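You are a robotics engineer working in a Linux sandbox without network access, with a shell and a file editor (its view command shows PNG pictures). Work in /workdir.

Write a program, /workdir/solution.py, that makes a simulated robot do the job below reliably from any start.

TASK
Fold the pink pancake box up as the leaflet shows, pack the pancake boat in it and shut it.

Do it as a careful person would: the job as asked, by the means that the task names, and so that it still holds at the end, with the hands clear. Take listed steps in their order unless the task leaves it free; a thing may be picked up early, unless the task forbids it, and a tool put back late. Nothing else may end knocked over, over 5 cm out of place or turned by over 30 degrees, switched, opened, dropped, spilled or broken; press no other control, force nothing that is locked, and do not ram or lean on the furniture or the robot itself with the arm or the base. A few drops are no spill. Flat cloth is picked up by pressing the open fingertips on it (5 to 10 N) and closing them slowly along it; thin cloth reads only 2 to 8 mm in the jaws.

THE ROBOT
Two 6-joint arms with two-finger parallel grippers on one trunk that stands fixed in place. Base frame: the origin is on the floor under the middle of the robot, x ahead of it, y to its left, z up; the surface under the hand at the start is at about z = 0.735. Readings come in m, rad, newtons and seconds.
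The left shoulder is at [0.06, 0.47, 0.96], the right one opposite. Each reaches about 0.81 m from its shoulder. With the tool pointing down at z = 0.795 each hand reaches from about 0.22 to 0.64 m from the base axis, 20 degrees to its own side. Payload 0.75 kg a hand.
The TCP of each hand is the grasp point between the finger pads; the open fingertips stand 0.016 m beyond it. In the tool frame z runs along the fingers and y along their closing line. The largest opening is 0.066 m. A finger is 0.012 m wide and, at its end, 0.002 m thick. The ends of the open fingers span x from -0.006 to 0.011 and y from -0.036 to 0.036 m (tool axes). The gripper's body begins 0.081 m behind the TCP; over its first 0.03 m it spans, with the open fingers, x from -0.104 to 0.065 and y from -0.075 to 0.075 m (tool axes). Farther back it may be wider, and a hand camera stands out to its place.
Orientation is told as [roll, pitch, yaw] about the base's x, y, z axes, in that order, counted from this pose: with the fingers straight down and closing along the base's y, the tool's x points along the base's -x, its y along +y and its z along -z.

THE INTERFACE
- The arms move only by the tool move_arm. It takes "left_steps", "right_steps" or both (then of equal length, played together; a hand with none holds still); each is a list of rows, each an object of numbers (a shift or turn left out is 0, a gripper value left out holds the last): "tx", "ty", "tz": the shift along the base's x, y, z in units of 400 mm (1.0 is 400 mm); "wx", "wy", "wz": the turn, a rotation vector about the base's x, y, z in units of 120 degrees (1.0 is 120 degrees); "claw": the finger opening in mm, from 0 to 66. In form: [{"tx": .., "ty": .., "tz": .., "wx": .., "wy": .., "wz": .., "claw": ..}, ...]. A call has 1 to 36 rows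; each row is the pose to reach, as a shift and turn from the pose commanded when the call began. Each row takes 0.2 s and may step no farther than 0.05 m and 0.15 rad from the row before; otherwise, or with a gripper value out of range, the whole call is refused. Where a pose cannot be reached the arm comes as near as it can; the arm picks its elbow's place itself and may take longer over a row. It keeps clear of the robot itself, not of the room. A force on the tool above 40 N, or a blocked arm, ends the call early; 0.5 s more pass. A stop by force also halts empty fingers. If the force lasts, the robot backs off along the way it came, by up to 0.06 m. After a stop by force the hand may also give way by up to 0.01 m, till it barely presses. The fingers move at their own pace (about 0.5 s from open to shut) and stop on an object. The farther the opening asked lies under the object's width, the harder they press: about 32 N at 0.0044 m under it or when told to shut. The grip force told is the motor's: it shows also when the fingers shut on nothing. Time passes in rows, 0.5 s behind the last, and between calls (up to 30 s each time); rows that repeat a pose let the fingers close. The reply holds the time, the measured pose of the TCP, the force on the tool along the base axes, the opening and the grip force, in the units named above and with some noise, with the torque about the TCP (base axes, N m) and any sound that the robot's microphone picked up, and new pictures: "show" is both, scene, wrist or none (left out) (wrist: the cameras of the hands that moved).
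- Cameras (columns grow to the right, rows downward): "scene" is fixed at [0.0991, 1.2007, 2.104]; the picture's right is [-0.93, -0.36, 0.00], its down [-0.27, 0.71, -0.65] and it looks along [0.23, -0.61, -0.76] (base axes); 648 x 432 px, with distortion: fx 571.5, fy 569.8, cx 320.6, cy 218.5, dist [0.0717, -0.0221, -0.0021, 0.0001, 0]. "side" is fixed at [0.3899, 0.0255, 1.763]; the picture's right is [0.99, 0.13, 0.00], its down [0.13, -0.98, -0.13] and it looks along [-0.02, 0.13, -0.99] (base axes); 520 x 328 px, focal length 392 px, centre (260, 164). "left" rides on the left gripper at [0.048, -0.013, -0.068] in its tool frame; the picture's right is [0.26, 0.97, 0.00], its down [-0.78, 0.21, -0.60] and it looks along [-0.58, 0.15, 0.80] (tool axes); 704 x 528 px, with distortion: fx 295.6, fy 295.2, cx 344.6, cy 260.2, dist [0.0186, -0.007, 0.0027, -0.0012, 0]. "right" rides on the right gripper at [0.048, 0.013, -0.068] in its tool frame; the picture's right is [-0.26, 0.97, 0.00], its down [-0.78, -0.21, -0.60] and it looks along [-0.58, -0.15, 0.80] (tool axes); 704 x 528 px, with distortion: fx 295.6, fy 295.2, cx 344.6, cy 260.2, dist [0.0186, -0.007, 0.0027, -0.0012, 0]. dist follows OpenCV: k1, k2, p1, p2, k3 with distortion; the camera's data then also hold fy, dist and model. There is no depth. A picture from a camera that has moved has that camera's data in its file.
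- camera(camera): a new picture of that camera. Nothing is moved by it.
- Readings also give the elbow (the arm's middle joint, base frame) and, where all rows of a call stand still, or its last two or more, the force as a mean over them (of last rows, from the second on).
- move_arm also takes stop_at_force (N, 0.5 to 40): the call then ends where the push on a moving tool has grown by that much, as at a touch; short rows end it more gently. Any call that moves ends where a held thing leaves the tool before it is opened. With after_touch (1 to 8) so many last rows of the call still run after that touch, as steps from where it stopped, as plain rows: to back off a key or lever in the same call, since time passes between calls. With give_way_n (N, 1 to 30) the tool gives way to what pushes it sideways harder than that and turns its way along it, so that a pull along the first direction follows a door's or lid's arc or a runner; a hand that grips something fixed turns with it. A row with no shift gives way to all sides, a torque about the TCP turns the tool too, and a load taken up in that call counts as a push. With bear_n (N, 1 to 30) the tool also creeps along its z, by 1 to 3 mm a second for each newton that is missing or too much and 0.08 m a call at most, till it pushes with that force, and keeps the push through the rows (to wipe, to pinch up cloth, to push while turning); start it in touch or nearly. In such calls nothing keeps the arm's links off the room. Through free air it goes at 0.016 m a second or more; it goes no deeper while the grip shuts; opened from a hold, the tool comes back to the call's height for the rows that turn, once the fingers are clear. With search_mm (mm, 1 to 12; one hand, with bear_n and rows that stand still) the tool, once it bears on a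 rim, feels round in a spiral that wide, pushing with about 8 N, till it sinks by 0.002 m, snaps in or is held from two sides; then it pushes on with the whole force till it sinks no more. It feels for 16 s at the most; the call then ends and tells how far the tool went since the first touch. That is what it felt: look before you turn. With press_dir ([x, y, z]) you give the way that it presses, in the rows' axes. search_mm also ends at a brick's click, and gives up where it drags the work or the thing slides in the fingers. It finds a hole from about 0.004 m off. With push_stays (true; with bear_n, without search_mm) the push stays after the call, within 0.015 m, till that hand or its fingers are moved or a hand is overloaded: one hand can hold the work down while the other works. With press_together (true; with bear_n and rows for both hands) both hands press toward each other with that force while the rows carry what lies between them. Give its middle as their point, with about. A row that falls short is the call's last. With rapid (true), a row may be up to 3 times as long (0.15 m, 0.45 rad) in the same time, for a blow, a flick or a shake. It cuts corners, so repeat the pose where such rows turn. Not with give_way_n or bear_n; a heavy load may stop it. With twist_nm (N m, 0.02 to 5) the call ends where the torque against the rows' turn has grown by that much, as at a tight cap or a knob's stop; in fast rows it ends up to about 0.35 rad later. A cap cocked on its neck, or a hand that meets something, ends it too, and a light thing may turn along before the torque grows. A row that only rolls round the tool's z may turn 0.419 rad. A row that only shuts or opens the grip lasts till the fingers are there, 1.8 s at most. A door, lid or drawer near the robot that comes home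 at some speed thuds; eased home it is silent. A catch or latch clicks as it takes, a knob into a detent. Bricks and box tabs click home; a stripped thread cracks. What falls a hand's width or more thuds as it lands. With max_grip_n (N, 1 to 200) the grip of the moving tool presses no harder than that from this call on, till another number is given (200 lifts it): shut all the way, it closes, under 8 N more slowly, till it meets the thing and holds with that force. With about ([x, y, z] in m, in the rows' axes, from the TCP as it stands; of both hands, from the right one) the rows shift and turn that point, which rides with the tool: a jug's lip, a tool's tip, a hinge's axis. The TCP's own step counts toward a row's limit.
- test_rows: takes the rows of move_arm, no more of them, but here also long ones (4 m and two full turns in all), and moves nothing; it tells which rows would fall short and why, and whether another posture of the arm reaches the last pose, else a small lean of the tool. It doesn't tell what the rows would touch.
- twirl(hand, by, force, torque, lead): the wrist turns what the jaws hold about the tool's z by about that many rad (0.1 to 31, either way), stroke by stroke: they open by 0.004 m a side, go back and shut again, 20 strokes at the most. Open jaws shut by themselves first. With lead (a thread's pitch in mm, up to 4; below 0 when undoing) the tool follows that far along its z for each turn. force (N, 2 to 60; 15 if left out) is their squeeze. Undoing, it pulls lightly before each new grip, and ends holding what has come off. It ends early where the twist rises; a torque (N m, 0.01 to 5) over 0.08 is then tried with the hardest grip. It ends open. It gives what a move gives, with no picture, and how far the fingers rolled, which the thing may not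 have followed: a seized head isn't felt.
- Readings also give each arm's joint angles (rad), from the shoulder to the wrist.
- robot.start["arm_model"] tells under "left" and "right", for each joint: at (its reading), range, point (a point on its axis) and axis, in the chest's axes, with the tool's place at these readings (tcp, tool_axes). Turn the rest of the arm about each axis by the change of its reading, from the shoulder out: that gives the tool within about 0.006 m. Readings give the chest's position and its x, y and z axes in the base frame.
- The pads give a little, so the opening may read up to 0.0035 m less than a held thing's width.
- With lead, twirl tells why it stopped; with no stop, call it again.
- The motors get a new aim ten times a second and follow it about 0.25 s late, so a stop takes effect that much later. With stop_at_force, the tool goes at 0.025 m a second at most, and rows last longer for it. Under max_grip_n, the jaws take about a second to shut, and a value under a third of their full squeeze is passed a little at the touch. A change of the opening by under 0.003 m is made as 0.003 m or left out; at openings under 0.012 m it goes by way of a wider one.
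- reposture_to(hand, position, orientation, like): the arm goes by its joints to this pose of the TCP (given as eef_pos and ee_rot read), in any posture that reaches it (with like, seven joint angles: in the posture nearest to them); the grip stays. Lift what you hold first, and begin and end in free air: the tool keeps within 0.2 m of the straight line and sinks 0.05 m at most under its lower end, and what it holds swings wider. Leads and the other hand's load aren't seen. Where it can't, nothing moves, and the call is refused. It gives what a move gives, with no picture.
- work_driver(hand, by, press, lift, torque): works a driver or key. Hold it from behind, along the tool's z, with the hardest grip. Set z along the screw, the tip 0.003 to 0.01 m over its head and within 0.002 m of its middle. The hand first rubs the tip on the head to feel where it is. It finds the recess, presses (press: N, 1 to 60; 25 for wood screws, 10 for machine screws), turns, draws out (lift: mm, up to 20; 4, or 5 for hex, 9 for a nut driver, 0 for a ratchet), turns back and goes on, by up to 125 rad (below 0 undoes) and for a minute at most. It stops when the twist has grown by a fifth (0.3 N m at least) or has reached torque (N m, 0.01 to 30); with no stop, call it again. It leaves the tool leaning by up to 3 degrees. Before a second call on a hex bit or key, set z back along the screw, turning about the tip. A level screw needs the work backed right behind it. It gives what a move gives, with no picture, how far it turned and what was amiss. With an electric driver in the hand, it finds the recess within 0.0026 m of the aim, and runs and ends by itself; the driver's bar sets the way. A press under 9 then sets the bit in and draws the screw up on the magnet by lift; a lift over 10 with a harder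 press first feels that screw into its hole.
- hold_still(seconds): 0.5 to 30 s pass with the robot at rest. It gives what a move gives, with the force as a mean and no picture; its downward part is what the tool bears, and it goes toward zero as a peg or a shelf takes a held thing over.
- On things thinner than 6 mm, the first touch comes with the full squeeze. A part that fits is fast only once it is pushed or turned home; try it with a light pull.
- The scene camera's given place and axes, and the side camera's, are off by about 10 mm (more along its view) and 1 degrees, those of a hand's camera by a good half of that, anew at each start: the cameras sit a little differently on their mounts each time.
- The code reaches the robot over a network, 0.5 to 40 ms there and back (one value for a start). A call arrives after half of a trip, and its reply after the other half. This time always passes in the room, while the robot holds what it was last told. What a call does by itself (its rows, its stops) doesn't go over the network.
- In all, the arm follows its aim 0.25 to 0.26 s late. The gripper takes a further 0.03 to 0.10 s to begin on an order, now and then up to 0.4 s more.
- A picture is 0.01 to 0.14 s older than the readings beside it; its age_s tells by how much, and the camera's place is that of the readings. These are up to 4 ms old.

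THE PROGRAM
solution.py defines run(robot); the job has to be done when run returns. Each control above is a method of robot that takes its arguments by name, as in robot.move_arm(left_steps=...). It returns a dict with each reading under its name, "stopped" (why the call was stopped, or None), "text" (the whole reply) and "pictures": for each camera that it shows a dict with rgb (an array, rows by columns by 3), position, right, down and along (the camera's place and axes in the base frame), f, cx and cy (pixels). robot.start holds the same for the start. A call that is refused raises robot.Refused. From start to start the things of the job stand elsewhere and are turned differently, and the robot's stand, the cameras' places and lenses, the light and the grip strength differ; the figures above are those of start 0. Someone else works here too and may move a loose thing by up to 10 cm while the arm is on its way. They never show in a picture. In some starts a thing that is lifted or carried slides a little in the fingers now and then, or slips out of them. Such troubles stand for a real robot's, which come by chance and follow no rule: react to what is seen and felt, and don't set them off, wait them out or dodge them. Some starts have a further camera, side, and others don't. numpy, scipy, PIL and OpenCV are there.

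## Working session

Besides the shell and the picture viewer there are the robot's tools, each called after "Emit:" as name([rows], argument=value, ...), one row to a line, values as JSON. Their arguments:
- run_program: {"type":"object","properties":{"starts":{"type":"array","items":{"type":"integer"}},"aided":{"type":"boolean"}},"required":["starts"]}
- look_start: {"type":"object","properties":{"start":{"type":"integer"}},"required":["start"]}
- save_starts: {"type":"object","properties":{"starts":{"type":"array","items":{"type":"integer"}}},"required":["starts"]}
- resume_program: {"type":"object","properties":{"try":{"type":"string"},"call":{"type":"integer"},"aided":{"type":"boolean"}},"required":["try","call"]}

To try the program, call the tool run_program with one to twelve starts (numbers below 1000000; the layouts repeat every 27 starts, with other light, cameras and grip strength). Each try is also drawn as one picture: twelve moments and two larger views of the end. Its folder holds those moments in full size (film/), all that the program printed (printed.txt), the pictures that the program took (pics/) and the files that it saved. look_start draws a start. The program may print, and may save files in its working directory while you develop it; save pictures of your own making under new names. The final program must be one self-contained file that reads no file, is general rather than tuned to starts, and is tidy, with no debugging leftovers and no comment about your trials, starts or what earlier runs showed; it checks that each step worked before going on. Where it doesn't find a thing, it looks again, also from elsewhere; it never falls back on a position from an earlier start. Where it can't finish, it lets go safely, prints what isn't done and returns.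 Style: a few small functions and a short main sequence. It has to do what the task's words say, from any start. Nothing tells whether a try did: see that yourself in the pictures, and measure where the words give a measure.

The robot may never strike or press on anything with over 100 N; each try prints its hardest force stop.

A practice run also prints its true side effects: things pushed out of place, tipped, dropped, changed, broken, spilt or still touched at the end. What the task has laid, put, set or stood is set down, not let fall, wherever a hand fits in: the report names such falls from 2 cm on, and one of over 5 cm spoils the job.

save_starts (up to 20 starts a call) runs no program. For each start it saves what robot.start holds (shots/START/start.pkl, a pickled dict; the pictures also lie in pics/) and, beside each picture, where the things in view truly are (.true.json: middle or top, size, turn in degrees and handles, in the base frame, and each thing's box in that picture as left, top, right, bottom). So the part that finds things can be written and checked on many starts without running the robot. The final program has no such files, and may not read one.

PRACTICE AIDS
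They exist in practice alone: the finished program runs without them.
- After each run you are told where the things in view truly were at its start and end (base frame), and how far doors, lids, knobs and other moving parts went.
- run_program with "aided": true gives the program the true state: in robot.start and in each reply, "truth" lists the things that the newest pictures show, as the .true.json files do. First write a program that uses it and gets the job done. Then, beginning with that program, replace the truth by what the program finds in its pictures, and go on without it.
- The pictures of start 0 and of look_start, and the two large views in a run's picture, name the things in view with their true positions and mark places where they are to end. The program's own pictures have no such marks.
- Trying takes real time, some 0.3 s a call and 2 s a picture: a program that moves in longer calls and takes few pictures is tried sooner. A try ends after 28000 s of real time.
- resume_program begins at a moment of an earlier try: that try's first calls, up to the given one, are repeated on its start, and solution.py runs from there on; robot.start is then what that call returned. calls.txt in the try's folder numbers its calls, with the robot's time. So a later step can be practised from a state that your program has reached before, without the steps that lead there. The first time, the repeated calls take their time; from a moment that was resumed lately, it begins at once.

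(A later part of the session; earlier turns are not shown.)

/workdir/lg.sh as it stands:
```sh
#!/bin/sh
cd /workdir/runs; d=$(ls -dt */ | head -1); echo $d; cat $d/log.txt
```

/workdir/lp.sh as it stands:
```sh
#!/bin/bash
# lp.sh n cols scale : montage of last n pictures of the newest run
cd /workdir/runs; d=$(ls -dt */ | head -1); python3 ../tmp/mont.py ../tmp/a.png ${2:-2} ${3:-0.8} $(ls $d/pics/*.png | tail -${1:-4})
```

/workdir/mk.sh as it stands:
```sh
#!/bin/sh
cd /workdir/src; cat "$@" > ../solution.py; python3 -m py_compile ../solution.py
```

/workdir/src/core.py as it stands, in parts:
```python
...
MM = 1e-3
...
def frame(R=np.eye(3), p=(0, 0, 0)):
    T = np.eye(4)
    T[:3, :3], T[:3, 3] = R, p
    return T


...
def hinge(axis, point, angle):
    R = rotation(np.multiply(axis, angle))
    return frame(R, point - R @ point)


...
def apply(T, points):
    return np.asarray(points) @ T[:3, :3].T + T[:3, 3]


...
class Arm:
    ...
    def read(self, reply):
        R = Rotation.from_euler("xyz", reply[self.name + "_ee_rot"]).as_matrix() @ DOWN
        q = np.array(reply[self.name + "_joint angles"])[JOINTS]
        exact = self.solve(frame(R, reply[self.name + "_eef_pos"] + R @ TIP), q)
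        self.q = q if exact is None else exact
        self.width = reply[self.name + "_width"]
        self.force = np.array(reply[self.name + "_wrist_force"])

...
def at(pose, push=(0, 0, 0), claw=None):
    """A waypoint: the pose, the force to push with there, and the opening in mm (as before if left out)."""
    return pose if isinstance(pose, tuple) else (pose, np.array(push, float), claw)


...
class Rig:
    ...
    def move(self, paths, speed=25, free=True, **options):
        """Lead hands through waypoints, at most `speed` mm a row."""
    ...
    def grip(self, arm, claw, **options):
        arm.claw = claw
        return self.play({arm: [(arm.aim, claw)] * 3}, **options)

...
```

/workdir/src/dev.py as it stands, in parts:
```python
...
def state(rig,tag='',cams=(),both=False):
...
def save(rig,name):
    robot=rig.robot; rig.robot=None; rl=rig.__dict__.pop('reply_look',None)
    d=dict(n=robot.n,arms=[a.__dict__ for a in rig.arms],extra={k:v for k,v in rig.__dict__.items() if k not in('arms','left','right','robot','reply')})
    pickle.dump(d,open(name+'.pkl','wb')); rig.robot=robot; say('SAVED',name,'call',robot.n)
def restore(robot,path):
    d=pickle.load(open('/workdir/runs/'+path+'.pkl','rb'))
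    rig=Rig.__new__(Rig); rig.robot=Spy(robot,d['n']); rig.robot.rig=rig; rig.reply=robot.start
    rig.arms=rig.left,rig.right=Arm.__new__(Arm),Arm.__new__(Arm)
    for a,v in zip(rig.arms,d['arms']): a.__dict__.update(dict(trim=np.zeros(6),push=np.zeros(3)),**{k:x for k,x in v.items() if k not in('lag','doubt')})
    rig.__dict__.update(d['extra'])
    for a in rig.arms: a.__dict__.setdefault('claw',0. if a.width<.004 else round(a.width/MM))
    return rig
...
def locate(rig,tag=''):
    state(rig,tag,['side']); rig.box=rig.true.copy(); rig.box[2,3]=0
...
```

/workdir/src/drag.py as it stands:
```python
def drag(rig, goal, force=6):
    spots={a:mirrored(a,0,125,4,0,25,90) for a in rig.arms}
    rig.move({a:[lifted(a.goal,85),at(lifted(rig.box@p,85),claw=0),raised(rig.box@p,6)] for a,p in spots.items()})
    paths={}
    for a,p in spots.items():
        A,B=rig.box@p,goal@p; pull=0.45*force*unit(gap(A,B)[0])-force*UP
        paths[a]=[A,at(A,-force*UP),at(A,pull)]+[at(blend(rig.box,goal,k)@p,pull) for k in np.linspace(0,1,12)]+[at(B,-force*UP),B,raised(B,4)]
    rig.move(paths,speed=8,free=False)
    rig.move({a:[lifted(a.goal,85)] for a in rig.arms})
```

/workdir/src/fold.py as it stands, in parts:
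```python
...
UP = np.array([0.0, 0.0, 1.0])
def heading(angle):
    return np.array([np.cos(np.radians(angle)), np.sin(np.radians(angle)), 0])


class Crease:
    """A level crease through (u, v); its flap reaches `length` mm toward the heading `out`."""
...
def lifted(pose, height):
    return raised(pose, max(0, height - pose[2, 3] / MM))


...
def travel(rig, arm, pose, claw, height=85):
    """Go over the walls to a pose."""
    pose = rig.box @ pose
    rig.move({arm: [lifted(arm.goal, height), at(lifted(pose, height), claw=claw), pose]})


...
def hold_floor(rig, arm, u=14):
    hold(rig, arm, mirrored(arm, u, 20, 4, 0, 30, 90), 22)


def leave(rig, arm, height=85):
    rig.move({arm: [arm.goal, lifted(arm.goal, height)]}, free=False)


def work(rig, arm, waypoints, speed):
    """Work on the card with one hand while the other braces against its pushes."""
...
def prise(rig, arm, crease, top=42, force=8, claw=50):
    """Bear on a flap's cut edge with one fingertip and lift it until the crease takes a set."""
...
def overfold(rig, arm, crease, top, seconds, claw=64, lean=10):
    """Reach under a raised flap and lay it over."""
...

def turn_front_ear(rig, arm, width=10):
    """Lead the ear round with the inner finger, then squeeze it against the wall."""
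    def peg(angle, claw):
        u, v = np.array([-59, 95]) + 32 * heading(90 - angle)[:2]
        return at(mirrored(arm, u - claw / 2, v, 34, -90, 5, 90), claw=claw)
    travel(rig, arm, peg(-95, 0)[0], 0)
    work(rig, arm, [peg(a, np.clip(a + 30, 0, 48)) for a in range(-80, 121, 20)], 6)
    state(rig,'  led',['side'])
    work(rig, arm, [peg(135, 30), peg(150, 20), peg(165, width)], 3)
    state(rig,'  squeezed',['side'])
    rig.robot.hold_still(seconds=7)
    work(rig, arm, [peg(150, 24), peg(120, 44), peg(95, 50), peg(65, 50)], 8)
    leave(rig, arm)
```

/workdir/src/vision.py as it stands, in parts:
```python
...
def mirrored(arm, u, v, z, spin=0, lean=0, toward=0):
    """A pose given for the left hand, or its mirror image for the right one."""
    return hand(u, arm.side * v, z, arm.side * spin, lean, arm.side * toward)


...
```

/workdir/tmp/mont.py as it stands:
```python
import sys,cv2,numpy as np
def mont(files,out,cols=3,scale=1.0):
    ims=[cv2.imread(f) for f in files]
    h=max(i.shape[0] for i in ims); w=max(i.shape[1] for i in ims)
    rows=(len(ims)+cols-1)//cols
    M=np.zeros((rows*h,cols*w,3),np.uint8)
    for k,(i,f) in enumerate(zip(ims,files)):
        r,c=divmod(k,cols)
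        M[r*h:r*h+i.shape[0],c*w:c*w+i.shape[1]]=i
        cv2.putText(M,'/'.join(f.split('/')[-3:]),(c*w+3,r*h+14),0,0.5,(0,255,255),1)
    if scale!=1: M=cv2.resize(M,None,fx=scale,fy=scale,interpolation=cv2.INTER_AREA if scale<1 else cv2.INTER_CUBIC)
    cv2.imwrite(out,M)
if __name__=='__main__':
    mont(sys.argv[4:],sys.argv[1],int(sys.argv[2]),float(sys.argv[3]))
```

Emit:
resume_program(try="029_start10", call=116, aided=true)

```text
start 10: the program ran to its end; ended at 285 s after 24 calls; force stops 1, the hardest at 43 N; side effects: pancake box is still touched; picture: runs/030_start10/film.png
truly, at the start (base frame, m): pink pancake box middle [0.305, 0.002, 0.736], turned -92.0 degrees; pancake boat middle [0.484, -0.24, 0.753], turned 55.0 degrees; pink pancake box inside top [0.309, 0.001, 0.738], turned -92.0 degrees; pink pancake box left outer wall middle [0.309, 0.129, 0.736], turned to -0.0 degrees (shut 90.0, open 0.0); pink pancake box left back ear middle [0.395, 0.12, 0.736], turned to 0.0 degrees (shut 90.0, open 0.0); pink pancake box left wall top middle [0.31, 0.161, 0.736], turned to 0.0 degrees (shut 90.0, open 0.0); pink pancake box left inner wall middle [0.311, 0.193, 0.736], turned to 0.0 degrees (shut 90.0, open 0.0); pink pancake box right inner wall middle [0.3, -0.19, 0.736], turned to 0.0 degrees (shut 90.0, open 0.0); pink pancake box back wall middle [0.393, -0.001, 0.736], turned to -0.0 degrees (shut 90.0, open 0.0); pink pancake box left front ear middle [0.222, 0.125, 0.736], turned to -0.0 degrees (shut 90.0, open 0.0); pink pancake box right wall top middle [0.301, -0.158, 0.736], turned to 0.0 degrees (shut 90.0, open 0.0); pink pancake box left lid wing middle [0.484, 0.105, 0.736], turned to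 0.0 degrees (shut 90.0, open 0.0); pink pancake box right outer wall middle [0.302, -0.126, 0.736], turned to -0.0 degrees (shut 90.0, open 0.0); pink pancake box front wall middle [0.218, 0.004, 0.736], turned to 0.0 degrees (shut 90.0, open 0.0); pink pancake box right back ear middle [0.389, -0.122, 0.736], turned to 0.0 degrees (shut 90.0, open 0.0); pink pancake box lid middle [0.48, -0.003, 0.736], turned to -0.0 degrees (shut 90.0, open 0.0)
truly, at the end (base frame, m): pink pancake box middle [0.368, 0.001, 0.736], turned -91.0 degrees; pancake boat middle [0.484, -0.24, 0.753], turned 55.0 degrees; pink pancake box inside top [0.372, 0.001, 0.738], turned -91.0 degrees; pink pancake box right inner wall middle [0.365, -0.153, 0.772], turned to 20.1 degrees (shut 90.0, open 0.0); pink pancake box back wall middle [0.452, -0.001, 0.751], turned to 29.9 degrees (shut 90.0, open 0.0); pink pancake box front wall middle [0.312, 0.002, 0.765], turned to 96.1 degrees (shut 90.0, open 0.0); pink pancake box left back ear middle [0.439, 0.095, 0.773], turned to 89.8 degrees (shut 90.0, open 0.0); pink pancake box right wall top middle [0.365, -0.156, 0.74], turned to 77.3 degrees (shut 90.0, open 0.0); pink pancake box left outer wall middle [0.37, 0.129, 0.737], turned to 0.5 degrees (shut 90.0, open 0.0); pink pancake box right outer wall middle [0.365, -0.126, 0.737], turned to 0.2 degrees (shut 90.0, open 0.0); pink pancake box right front ear middle [0.302, -0.118, 0.765], turned to -15.5 degrees (shut 90.0, open 0.0); pink pancake box right back ear middle [0.436, -0.091, 0.773], turned to 98.1 degrees (shut 90.0, open 0.0); pink pancake box left front ear middle [0.295, 0.116, 0.766], turned to -44.7 degrees (shut 90.0, open 0.0); pink pancake box left wall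 top middle [0.371, 0.161, 0.737], turned to 0.4 degrees (shut 90.0, open 0.0); pink pancake box lid middle [0.527, -0.002, 0.793], turned to -1.0 degrees (shut 90.0, open 0.0); pink pancake box left inner wall middle [0.371, 0.193, 0.738], turned to -0.0 degrees (shut 90.0, open 0.0)
truly, parts that move: pink pancake box left outer wall turns from 90 (shut) to 0 (open) degrees: -0 at the start, -0 to 0.5 on the way, 0.5 at the end; pink pancake box left back ear turns from 90 (shut) to 0 (open) degrees: 0 at the start, 0 to 89.8 on the way, 89.8 at the end; pink pancake box left wall top turns from 90 (shut) to 0 (open) degrees: 0 at the start, 0 to 0.4 on the way, 0.4 at the end; pink pancake box left inner wall turns from 90 (shut) to 0 (open) degrees: 0 at the start, 0 to 0 on the way, -0 at the end; pink pancake box right inner wall turns from 90 (shut) to 0 (open) degrees: 0 at the start, 0 to 39.1 on the way, 20.1 at the end; pink pancake box back wall turns from 90 (shut) to 0 (open) degrees: -0 at the start, -0 to 30 on the way, 29.9 at the end; pink pancake box left front ear turns from 90 (shut) to 0 (open) degrees: -0 at the start, -78.9 to 0.2 on the way, -44.7 at the end; pink pancake box right wall top turns from 90 (shut) to 0 (open) degrees: 0 at the start, 0 to 132.7 on the way, 77.3 at the end
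```

```bash
cd /workdir && ./lg.sh | cut -c1-220; ./lp.sh 3 2 0.9
```

```text
030_start10/
#117  box [62 1 0] 0.6 t0 LbE=90 LfE=-45 RbE=98 RfE=-45 bW=30 fW=96 lid=-1 | l tip [76 22 3] err [1 2 -1] F [-6 8 30] | r tip [1 -49 77] err [0 1 0] F [0 0 -4]
#120   led box [62 1 0] 0.6 t0 LbE=90 LfE=-45 RWt=1 RbE=98 RfE=-9 bW=30 fW=134 lid=-1 | l tip [77 22 3] err [2 2 -1] F [-5 6 30] | r tip [6 -79 33] err [-2 0 -1] F [-5 -7 2]
#122   squeezed box [62 1 0] 0.6 t0 LbE=90 LfE=-45 RWt=1 RbE=98 RfE=-9 bW=30 fW=111 lid=-1 | l tip [77 22 3] err [2 2 -1] F [-5 6 32] | r tip [6 -63 32] err [-1 0 -2] F [-4 -7 2]
#126 free box [62 1 0] 0.6 t0 LbE=90 LfE=-45 RWt=1 RbE=98 RfE=-9 bW=30 fW=96 lid=-1 | r tip [9 -108 84] err [1 0 -1] F [0 1 -4]
SAVED ear1 call 126
#130   prised box [62 1 0] 0.6 t0 LbE=90 LfE=-45 RWt=16 RbE=98 RfE=-12 RiW=34 RoW=10 bW=30 fW=96 lid=-1 | l tip [77 22 3] err [2 2 -1] F [-2 8 30] | r tip [65 -160 48] err [-7 7 -2] F [-1 -3 -3]
#132 free box [62 1 0] 0.6 t0 LbE=90 LfE=-45 RWt=2 RbE=98 RfE=-14 RiW=14 bW=30 fW=96 lid=-1 | l tip [77 22 3] err [2 2 -1] F [0 2 31] | r tip [72 -179 55] err [1 -1 -1] F [6 5 -3]
#135   over box [63 1 0] 0.6 t0 LbE=90 LfE=-45 RWt=130 RbE=98 RfE=-16 RiW=38 Rlidwing=-1 bW=30 fW=96 lid=-1 | l tip [77 22 3] err [2 2 -1] F [-5 5 30] | r tip [72 -99 24] err [1 -3 -2] F [-4 -6 5]
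#140 free box [63 1 0] 0.6 t0 LbE=90 LfE=-45 RWt=77 RbE=98 RfE=-16 RiW=20 bW=30 fW=96 lid=-1 | l tip [77 22 3] err [2 2 -1] F [-1 3 31] | r tip [71 -173 75] err [-1 0 -1] F [0 -1 -4]
SAVED side1 call 140
```

```bash
cd /workdir
python3 - <<'EOF'
s=open('/workdir/src/fold.py').read()
i=s.index('def turn_front_ear(')
s=s[:i]+'''def about(axis, point, angle):
    return hinge(axis, np.array(point) * MM, np.radians(angle))


def hold_front(rig, arm):
    """Pinch the front wall and keep it leaning out a little, so that its ears swing clear of the floor."""
    pose = mirrored(arm, -59, 52, 32, -90, 28, 90)
    travel(rig, arm, pose @ frame(p=[0, 0, -0.045]), 36)
    work(rig, arm, [pose], 10)
    rig.grip(arm, 0)
    work(rig, arm, [at(about([0, 1, 0], [-59, 0, 1.5], -8) @ pose, -10 * UP)], 3)


def let_go(rig, arm, claw=36, back=50):
    """Open and draw the fingers back along themselves."""
    rig.move({arm: [arm.goal, at(arm.goal, claw=claw), arm.goal, arm.goal @ frame(p=[0, 0, -back * MM])]}, speed=12, free=False)


def turn_front_ear(rig, arm, width=10):
    """Lead the ear round with the inner finger, then squeeze it against the wall."""
    tilt = about([0, 1, 0], [-59, 0, 1.5], -7)

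    def peg(angle, claw):
        u, v = np.array([-59, 95]) + 32 * heading(90 - angle)[:2]
        return at(tilt @ mirrored(arm, u - claw / 2, v - 4, 34, -90, np.interp(angle, [-60, 90], [10, 28]), 90), claw=claw)
    travel(rig, arm, peg(-95, 0)[0], 0)
    work(rig, arm, [peg(a, np.clip(a + 30, 0, 48)) for a in range(-80, 41, 20)], 6)
    state(rig,'  led',['side'],both=True)
    work(rig, arm, [peg(a, 48) for a in range(60, 121, 20)], 6)
    state(rig,'  led',['side'])
    work(rig, arm, [peg(135, 30), peg(150, 20), peg(165, width)], 3)
    state(rig,'  squeezed',['side'],both=True)
    rig.robot.hold_still(seconds=7)
    work(rig, arm, [peg(150, 24), peg(120, 44), peg(95, 50), peg(65, 50)], 8)
    leave(rig, arm)


def crease_side(rig, arm):
    """Curl the inner wall over, then take it as a handle to set the outer wall off the table."""
    side = Crease(8, 160 * arm.side, 90 * arm.side, 58.5, 0.06)
    prise(rig, arm, side, top=54)
    state(rig,'  free',['side'])
    overfold(rig, arm, side, 160, 6, claw=40)
    state(rig,'  free',['side'])

    def handle(angle, lean):
        u, v, z = apply(about([1, 0, 0], [0, 98.2, 1.5], angle), np.array([8, 155, 35]) * MM) / MM
        return mirrored(arm, u, v, z, 0, lean, 90)
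    travel(rig, arm, handle(0, 0), 44)
    rig.grip(arm, 0)
    work(rig, arm, [handle(a, -0.7 * a) for a in (10, 20, 30, 38)], 5)
    state(rig,'  lifted',['side'],both=True)
    rig.robot.hold_still(seconds=3)
    work(rig, arm, [handle(20, -22)], 5)
    let_go(rig, arm, 44)
'''
open('/workdir/src/fold.py','w').write(s)
EOF
cat > src/exp.py <<'EOF'
def run(robot):
    rig=restore(robot,'029_start10/front'); L,R=rig.arms
    locate(rig)
    for arm,other in ((R,L),(L,R)):
        rig.move({arm:[lifted(arm.goal,95),rig.box@mirrored(arm,-70,140,100,-90,15,90)]})
        leave(rig,other)
        hold_front(rig,other); locate(rig,'held')
        turn_front_ear(rig,arm); state(rig,'free',['side'])
        let_go(rig,other); locate(rig,'free')
    save(rig,'ears')
    for arm,other in ((R,L),(L,R)):
        rig.move({arm:[lifted(arm.goal,95),rig.box@mirrored(arm,0,170,100,0,15,90)]})
        leave(rig,other)
        hold_floor(rig,other); locate(rig,'held')
        crease_side(rig,arm); locate(rig,'free')
    leave(rig,R); state(rig,'',['scene','side'])
    save(rig,'sides')
EOF
./mk.sh core.py vision.py fold.py dev.py drag.py exp.py
```

```text
(no output)
```

Emit:
resume_program(try="029_start10", call=116, aided=true)

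```text
start 10: the program ran to its end; ended at 423 s after 94 calls; force stops 0; side effects: none; picture: runs/031_start10/film.png
truly, at the start (base frame, m): pink pancake box middle [0.305, 0.002, 0.736], turned -92.0 degrees; pancake boat middle [0.484, -0.24, 0.753], turned 55.0 degrees; pink pancake box inside top [0.309, 0.001, 0.738], turned -92.0 degrees; pink pancake box left outer wall middle [0.309, 0.129, 0.736], turned to -0.0 degrees (shut 90.0, open 0.0); pink pancake box left back ear middle [0.395, 0.12, 0.736], turned to 0.0 degrees (shut 90.0, open 0.0); pink pancake box left wall top middle [0.31, 0.161, 0.736], turned to 0.0 degrees (shut 90.0, open 0.0); pink pancake box left inner wall middle [0.311, 0.193, 0.736], turned to 0.0 degrees (shut 90.0, open 0.0); pink pancake box right inner wall middle [0.3, -0.19, 0.736], turned to 0.0 degrees (shut 90.0, open 0.0); pink pancake box back wall middle [0.393, -0.001, 0.736], turned to -0.0 degrees (shut 90.0, open 0.0); pink pancake box left front ear middle [0.222, 0.125, 0.736], turned to -0.0 degrees (shut 90.0, open 0.0); pink pancake box right wall top middle [0.301, -0.158, 0.736], turned to 0.0 degrees (shut 90.0, open 0.0); pink pancake box left lid wing middle [0.484, 0.105, 0.736], turned to 0.0 degrees (shut 90.0, open 0.0); pink pancake box right outer wall middle [0.302, -0.126, 0.736], turned to -0.0 degrees (shut 90.0, open 0.0); pink pancake box front wall middle [0.218, 0.004, 0.736], turned to 0.0 degrees (shut 90.0, open 0.0); pink pancake box right back ear middle [0.389, -0.122, 0.736], turned to 0.0 degrees (shut 90.0, open 0.0); pink pancake box lid middle [0.48, -0.003, 0.736], turned to -0.0 degrees (shut 90.0, open 0.0)
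truly, at the end (base frame, m): pink pancake box middle [0.36, 0.01, 0.737], turned -91.0 degrees; pancake boat middle [0.484, -0.24, 0.753], turned 55.0 degrees; pink pancake box inside top [0.364, 0.01, 0.738], turned -91.0 degrees; pink pancake box right back ear middle [0.43, -0.082, 0.773], turned to 96.7 degrees (shut 90.0, open 0.0); pink pancake box left front ear middle [0.324, 0.101, 0.768], turned to 100.4 degrees (shut 90.0, open 0.0); pink pancake box left back ear middle [0.432, 0.104, 0.773], turned to 89.8 degrees (shut 90.0, open 0.0); pink pancake box right front ear middle [0.322, -0.079, 0.767], turned to 100.8 degrees (shut 90.0, open 0.0); pink pancake box back wall middle [0.445, 0.009, 0.75], turned to 28.5 degrees (shut 90.0, open 0.0); pink pancake box front wall middle [0.297, 0.011, 0.765], turned to 82.0 degrees (shut 90.0, open 0.0); pink pancake box left outer wall middle [0.361, 0.138, 0.737], turned to 0.2 degrees (shut 90.0, open 0.0); pink pancake box left wall top middle [0.362, 0.17, 0.737], turned to -1.5 degrees (shut 90.0, open 0.0); pink pancake box right outer wall middle [0.359, -0.116, 0.745], turned to 17.3 degrees (shut 90.0, open 0.0); pink pancake box left inner wall middle [0.362, 0.202, 0.738], turned to 4.4 degrees (shut 90.0, open 0.0); pink pancake box right wall top middle [0.359, -0.147, 0.755], turned to 0.2 degrees (shut 90.0, open 0.0); pink pancake box lid middle [0.521, 0.009, 0.791], turned to -1.1 degrees (shut 90.0, open 0.0); pink pancake box right inner wall middle [0.359, -0.174, 0.772], turned to 16.8 degrees (shut 90.0, open 0.0)
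truly, parts that move: pink pancake box left outer wall turns from 90 (shut) to 0 (open) degrees: -0 at the start, -0 to 0.2 on the way, 0.2 at the end; pink pancake box left back ear turns from 90 (shut) to 0 (open) degrees: 0 at the start, 0 to 89.8 on the way, 89.8 at the end; pink pancake box left wall top turns from 90 (shut) to 0 (open) degrees: 0 at the start, -1.5 to 0.4 on the way, -1.5 at the end; pink pancake box left inner wall turns from 90 (shut) to 0 (open) degrees: 0 at the start, 0 to 4.4 on the way, 4.4 at the end; pink pancake box right inner wall turns from 90 (shut) to 0 (open) degrees: 0 at the start, 0 to 36.6 on the way, 16.8 at the end; pink pancake box back wall turns from 90 (shut) to 0 (open) degrees: -0 at the start, -0 to 29.9 on the way, 28.5 at the end; pink pancake box left front ear turns from 90 (shut) to 0 (open) degrees: -0 at the start, -44.8 to 169.4 on the way, 100.4 at the end; pink pancake box right wall top turns from 90 (shut) to 0 (open) degrees: 0 at the start, 0 to 13 on the way, 0.2 at the end
```

```bash
cd /workdir && ./lg.sh | cut -c1-220; ./lp.sh 2 2 1
```

```text
031_start10/
#117  box [62 1 0] 0.6 t0 LbE=90 LfE=-45 RbE=98 RfE=-45 bW=30 fW=96 lid=-1 | l tip [76 22 3] err [1 2 -1] F [-6 8 30] | r tip [1 -49 77] err [0 1 0] F [0 0 -4]
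#124 held box [61 0 0] -0.6 t0 LbE=90 LfE=-45 RbE=98 RfE=-45 bW=30 fW=82 lid=-1 | l tip [-3 52 35] err [-1 0 3] F [4 -5 4]
#127   led box [63 3 1] 1.1 t0 LbE=90 LfE=-43 RbE=98 RfE=54 bW=29 fW=82 lid=-1 | l tip [-3 53 35] err [-1 0 3] F [5 -4 6] | r tip [-10 -116 31] err [-3 0 -3] F [-5 -3 4]
#129   led box [63 3 0] 1.1 t0 LbE=90 LfE=-43 RbE=98 RfE=130 Rlidwing=-1 bW=29 fW=82 | l tip [-3 53 35] err [-1 1 3] F [2 -3 5] | r tip [3 -77 33] err [2 -2 -1] F [-3 -6 3]
#131   squeezed box [62 3 1] 1.1 t0 LbE=90 LfE=-43 RbE=98 RfE=172 Rlidwing=-1 bW=29 fW=82 | l tip [-3 53 35] err [-1 1 3] F [2 -2 6] | r tip [2 -62 33] err [1 -3 -1] F [-1 -5 3]
#135 free box [62 3 0] 1.1 t0 LbE=90 LfE=-44 RbE=98 RfE=101 Rlidwing=-1 bW=29 fW=82 | r tip [0 -105 84] err [-1 0 -1] F [0 0 -5]
#137 free box [60 2 1] -0.0 t0 LbE=90 LfE=-44 RbE=98 RfE=101 Rlidwing=-1 bW=29 fW=82 | l tip [-9 74 79] err [-1 -1 3] F [4 -5 -4]
#144 held box [58 3 1] 1.1 t0 LbE=90 LfE=-43 RbE=98 RfE=101 Rlidwing=-1 bW=29 fW=82 | r tip [-5 -51 31] err [-2 -1 -1] F [5 6 4]
#147   led box [61 -3 0] -1.7 t0 LbE=90 LfE=44 RbE=98 RfE=101 Rlidwing=-1 bW=29 fW=83 | l tip [-16 115 36] err [-5 -2 2] F [-5 4 3] | r tip [-4 -52 31] err [-1 -2 -1] F [1 3 4]
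#149   led box [61 -3 1] -1.7 t0 LbE=90 LfE=134 RbE=98 RfE=101 bW=29 fW=82 | l tip [-2 79 36] err [1 2 2] F [-2 5 2] | r tip [-4 -53 31] err [-1 -2 -1] F [0 1 4]
#151   squeezed box [60 -2 1] -1.1 t0 LbE=90 LfE=169 RbE=98 RfE=101 bW=28 fW=82 | l tip [0 63 37] err [2 1 3] F [-2 4 2] | r tip [-5 -53 31] err [-1 -3 -1] F [2 0 5]
#155 free box [59 -2 0] -0.6 t0 LbE=90 LfE=101 RbE=98 RfE=101 Rlidwing=-1 bW=28 fW=82 | l tip [-5 104 89] err [-2 -2 4] F [0 0 -5]
#157 free box [58 0 0] -0.0 t0 LbE=90 LfE=101 RbE=98 RfE=101 bW=28 fW=82 | r tip [-10 -73 74] err [0 0 -1] F [3 5 -4]
SAVED ears call 157
#162 held box [58 0 0] -0.0 t0 LbE=90 LfE=101 RbE=98 RfE=101 bW=28 fW=82 lid=-1 | l tip [71 20 3] err [-1 0 -1] F [-4 2 26]
#166   prised box [58 0 0] -0.0 t0 LbE=90 LfE=101 RWt=13 RbE=98 RfE=101 RiW=37 RoW=10 bW=28 fW=82 lid=-1 | l tip [71 19 3] err [-1 0 -1] F [-1 6 28] | r tip [60 -163 47] err [-6 6 -3] F [1 -2 -4]
#168   free box [58 0 0] -0.0 t0 LbE=90 LfE=101 RbE=98 RfE=101 RiW=16 bW=28 fW=82 lid=-1 | l tip [71 20 3] err [-1 0 -1] F [-3 2 29] | r tip [66 -180 57] err [0 0 0] F [6 5 -2]
#171   over box [60 3 0] 1.1 t0 LbE=90 LfE=100 RWt=5 RbE=98 RfE=101 RiW=25 Rlidwing=-1 RoW=45 bW=29 fW=82 lid=-1 | l tip [73 22 3] err [1 3 -1] F [-4 6 28] | r tip [74 -106 28] err [8 -9 3] F [-10 -18 18]
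#174   free box [60 4 0] 1.1 t0 LbE=90 LfE=100 RWt=1 RbE=98 RfE=101 RiW=19 RoW=23 bW=29 fW=82 lid=-1 | l tip [73 22 3] err [1 3 -1] F [-3 4 31] | r tip [67 -173 76] err [1 1 0] F [1 0 -5]
#178   lifted box [60 3 0] 1.1 t0 LbE=90 LfE=100 RbE=98 RfE=101 RiW=17 Rlidwing=-1 RoW=17 bW=29 fW=82 lid=-1 | l tip [73 22 3] err [1 2 -1] F [-4 5 30] | r tip [66 -121 61] err [0 1 -2] F [-5 -9 1] CLEAR 9
#182 free box [61 3 0] 1.1 t0 LbE=90 LfE=100 RbE=98 RfE=101 RiW=17 Rlidwing=-1 RoW=17 bW=29 fW=82 lid=-1 | r tip [66 -121 98] err [0 1 -1] F [0 -1 -4]
#187 held box [55 10 0] 1.1 t0 LbE=90 LfE=100 RbE=97 RfE=101 RiW=17 RoW=17 bW=28 fW=82 lid=-1 | r tip [75 -16 3] err [0 1 -1] F [4 4 27]
#191   prised box [55 10 0] 1.1 t0 LWt=-2 LbE=90 LfE=100 LiW=4 RbE=97 RfE=101 RiW=17 RoW=17 bW=28 fW=82 lid=-1 | l tip [51 167 50] err [-8 -11 0] F [1 0 -5] | r tip [75 -16 3] err [0 1 -1] F [3 -1 28]
#193   free box [55 10 0] 1.1 t0 LWt=-2 LbE=90 LfE=100 LiW=4 RbE=97 RfE=101 RiW=17 RoW=17 bW=28 fW=82 lid=-1 | l tip [59 188 59] err [0 -1 3] F [6 -4 -3] | r tip [75 -16 3] err [0 1 -1] F [2 3 27]
#196   over box [55 10 0] 1.1 t0 LWt=-2 LbE=90 LfE=100 LiW=4 RbE=97 RfE=101 RiW=17 RoW=17 bW=28 fW=82 lid=-1 | l tip [58 106 27] err [-3 -1 2] F [-3 4 3] | r tip [75 -16 3] err [0 1 -1] F [0 -1 29]
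#199   free box [55 10 0] 1.1 t0 LWt=-2 LbE=90 LfE=100 LiW=4 RbE=97 RfE=101 RiW=17 RoW=17 bW=28 fW=82 lid=-1 | l tip [59 182 79] err [0 -1 3] F [0 0 -4] | r tip [75 -16 3] err [0 1 -1] F [2 1 28]
#203   lifted box [55 10 0] 1.1 t0 LWt=-2 LbE=90 LfE=100 LiW=4 RbE=97 RfE=101 RiW=17 RoW=17 bW=28 fW=82 lid=-1 | l tip [59 131 66] err [-1 -2 3] F [-5 8 1] | r tip [75 -16 3] err [0 1 -1] F [2 2 29]
#207 free box [55 10 0] 1.1 t0 LWt=-2 LbE=90 LfE=100 LiW=4 RbE=97 RfE=101 RiW=17 RoW=17 bW=28 fW=82 lid=-1 | l tip [60 130 103] err [-1 -1 4] F [0 0 -5]
#210  box [55 10 1] 1.1 t0 LWt=-2 LbE=90 LfE=100 LiW=4 RbE=97 RfE=101 RiW=17 RoW=17 bW=28 fW=82 lid=-1 | r tip [75 -15 84] err [-1 2 -1] F [0 1 -4] CLEAR 10
SAVED sides call 210
```

```bash
cd /workdir; ls; ls src tmp; wc -l src/*
```

```text
__pycache__
lg.sh
lp.sh
mk.sh
pics
runs
shots
solution.py
src
start0
tmp
src:
core.py
dev.py
drag.py
exp.py
fold.py
vision.py

tmp:
T002.npy
a.png
b.png
cam.py
f1.py
f2.py
fit.py
k1.pkl
k1.py
k2.py
k3.py
l1.py
l2.py
l3.py
l4.py
l5.py
l6.py
lay.py
mont.py
off.py
plot.py
r1.py
t1.py
  260 src/core.py
   73 src/dev.py
    9 src/drag.py
   17 src/exp.py
  183 src/fold.py
  152 src/vision.py
  694 total
```

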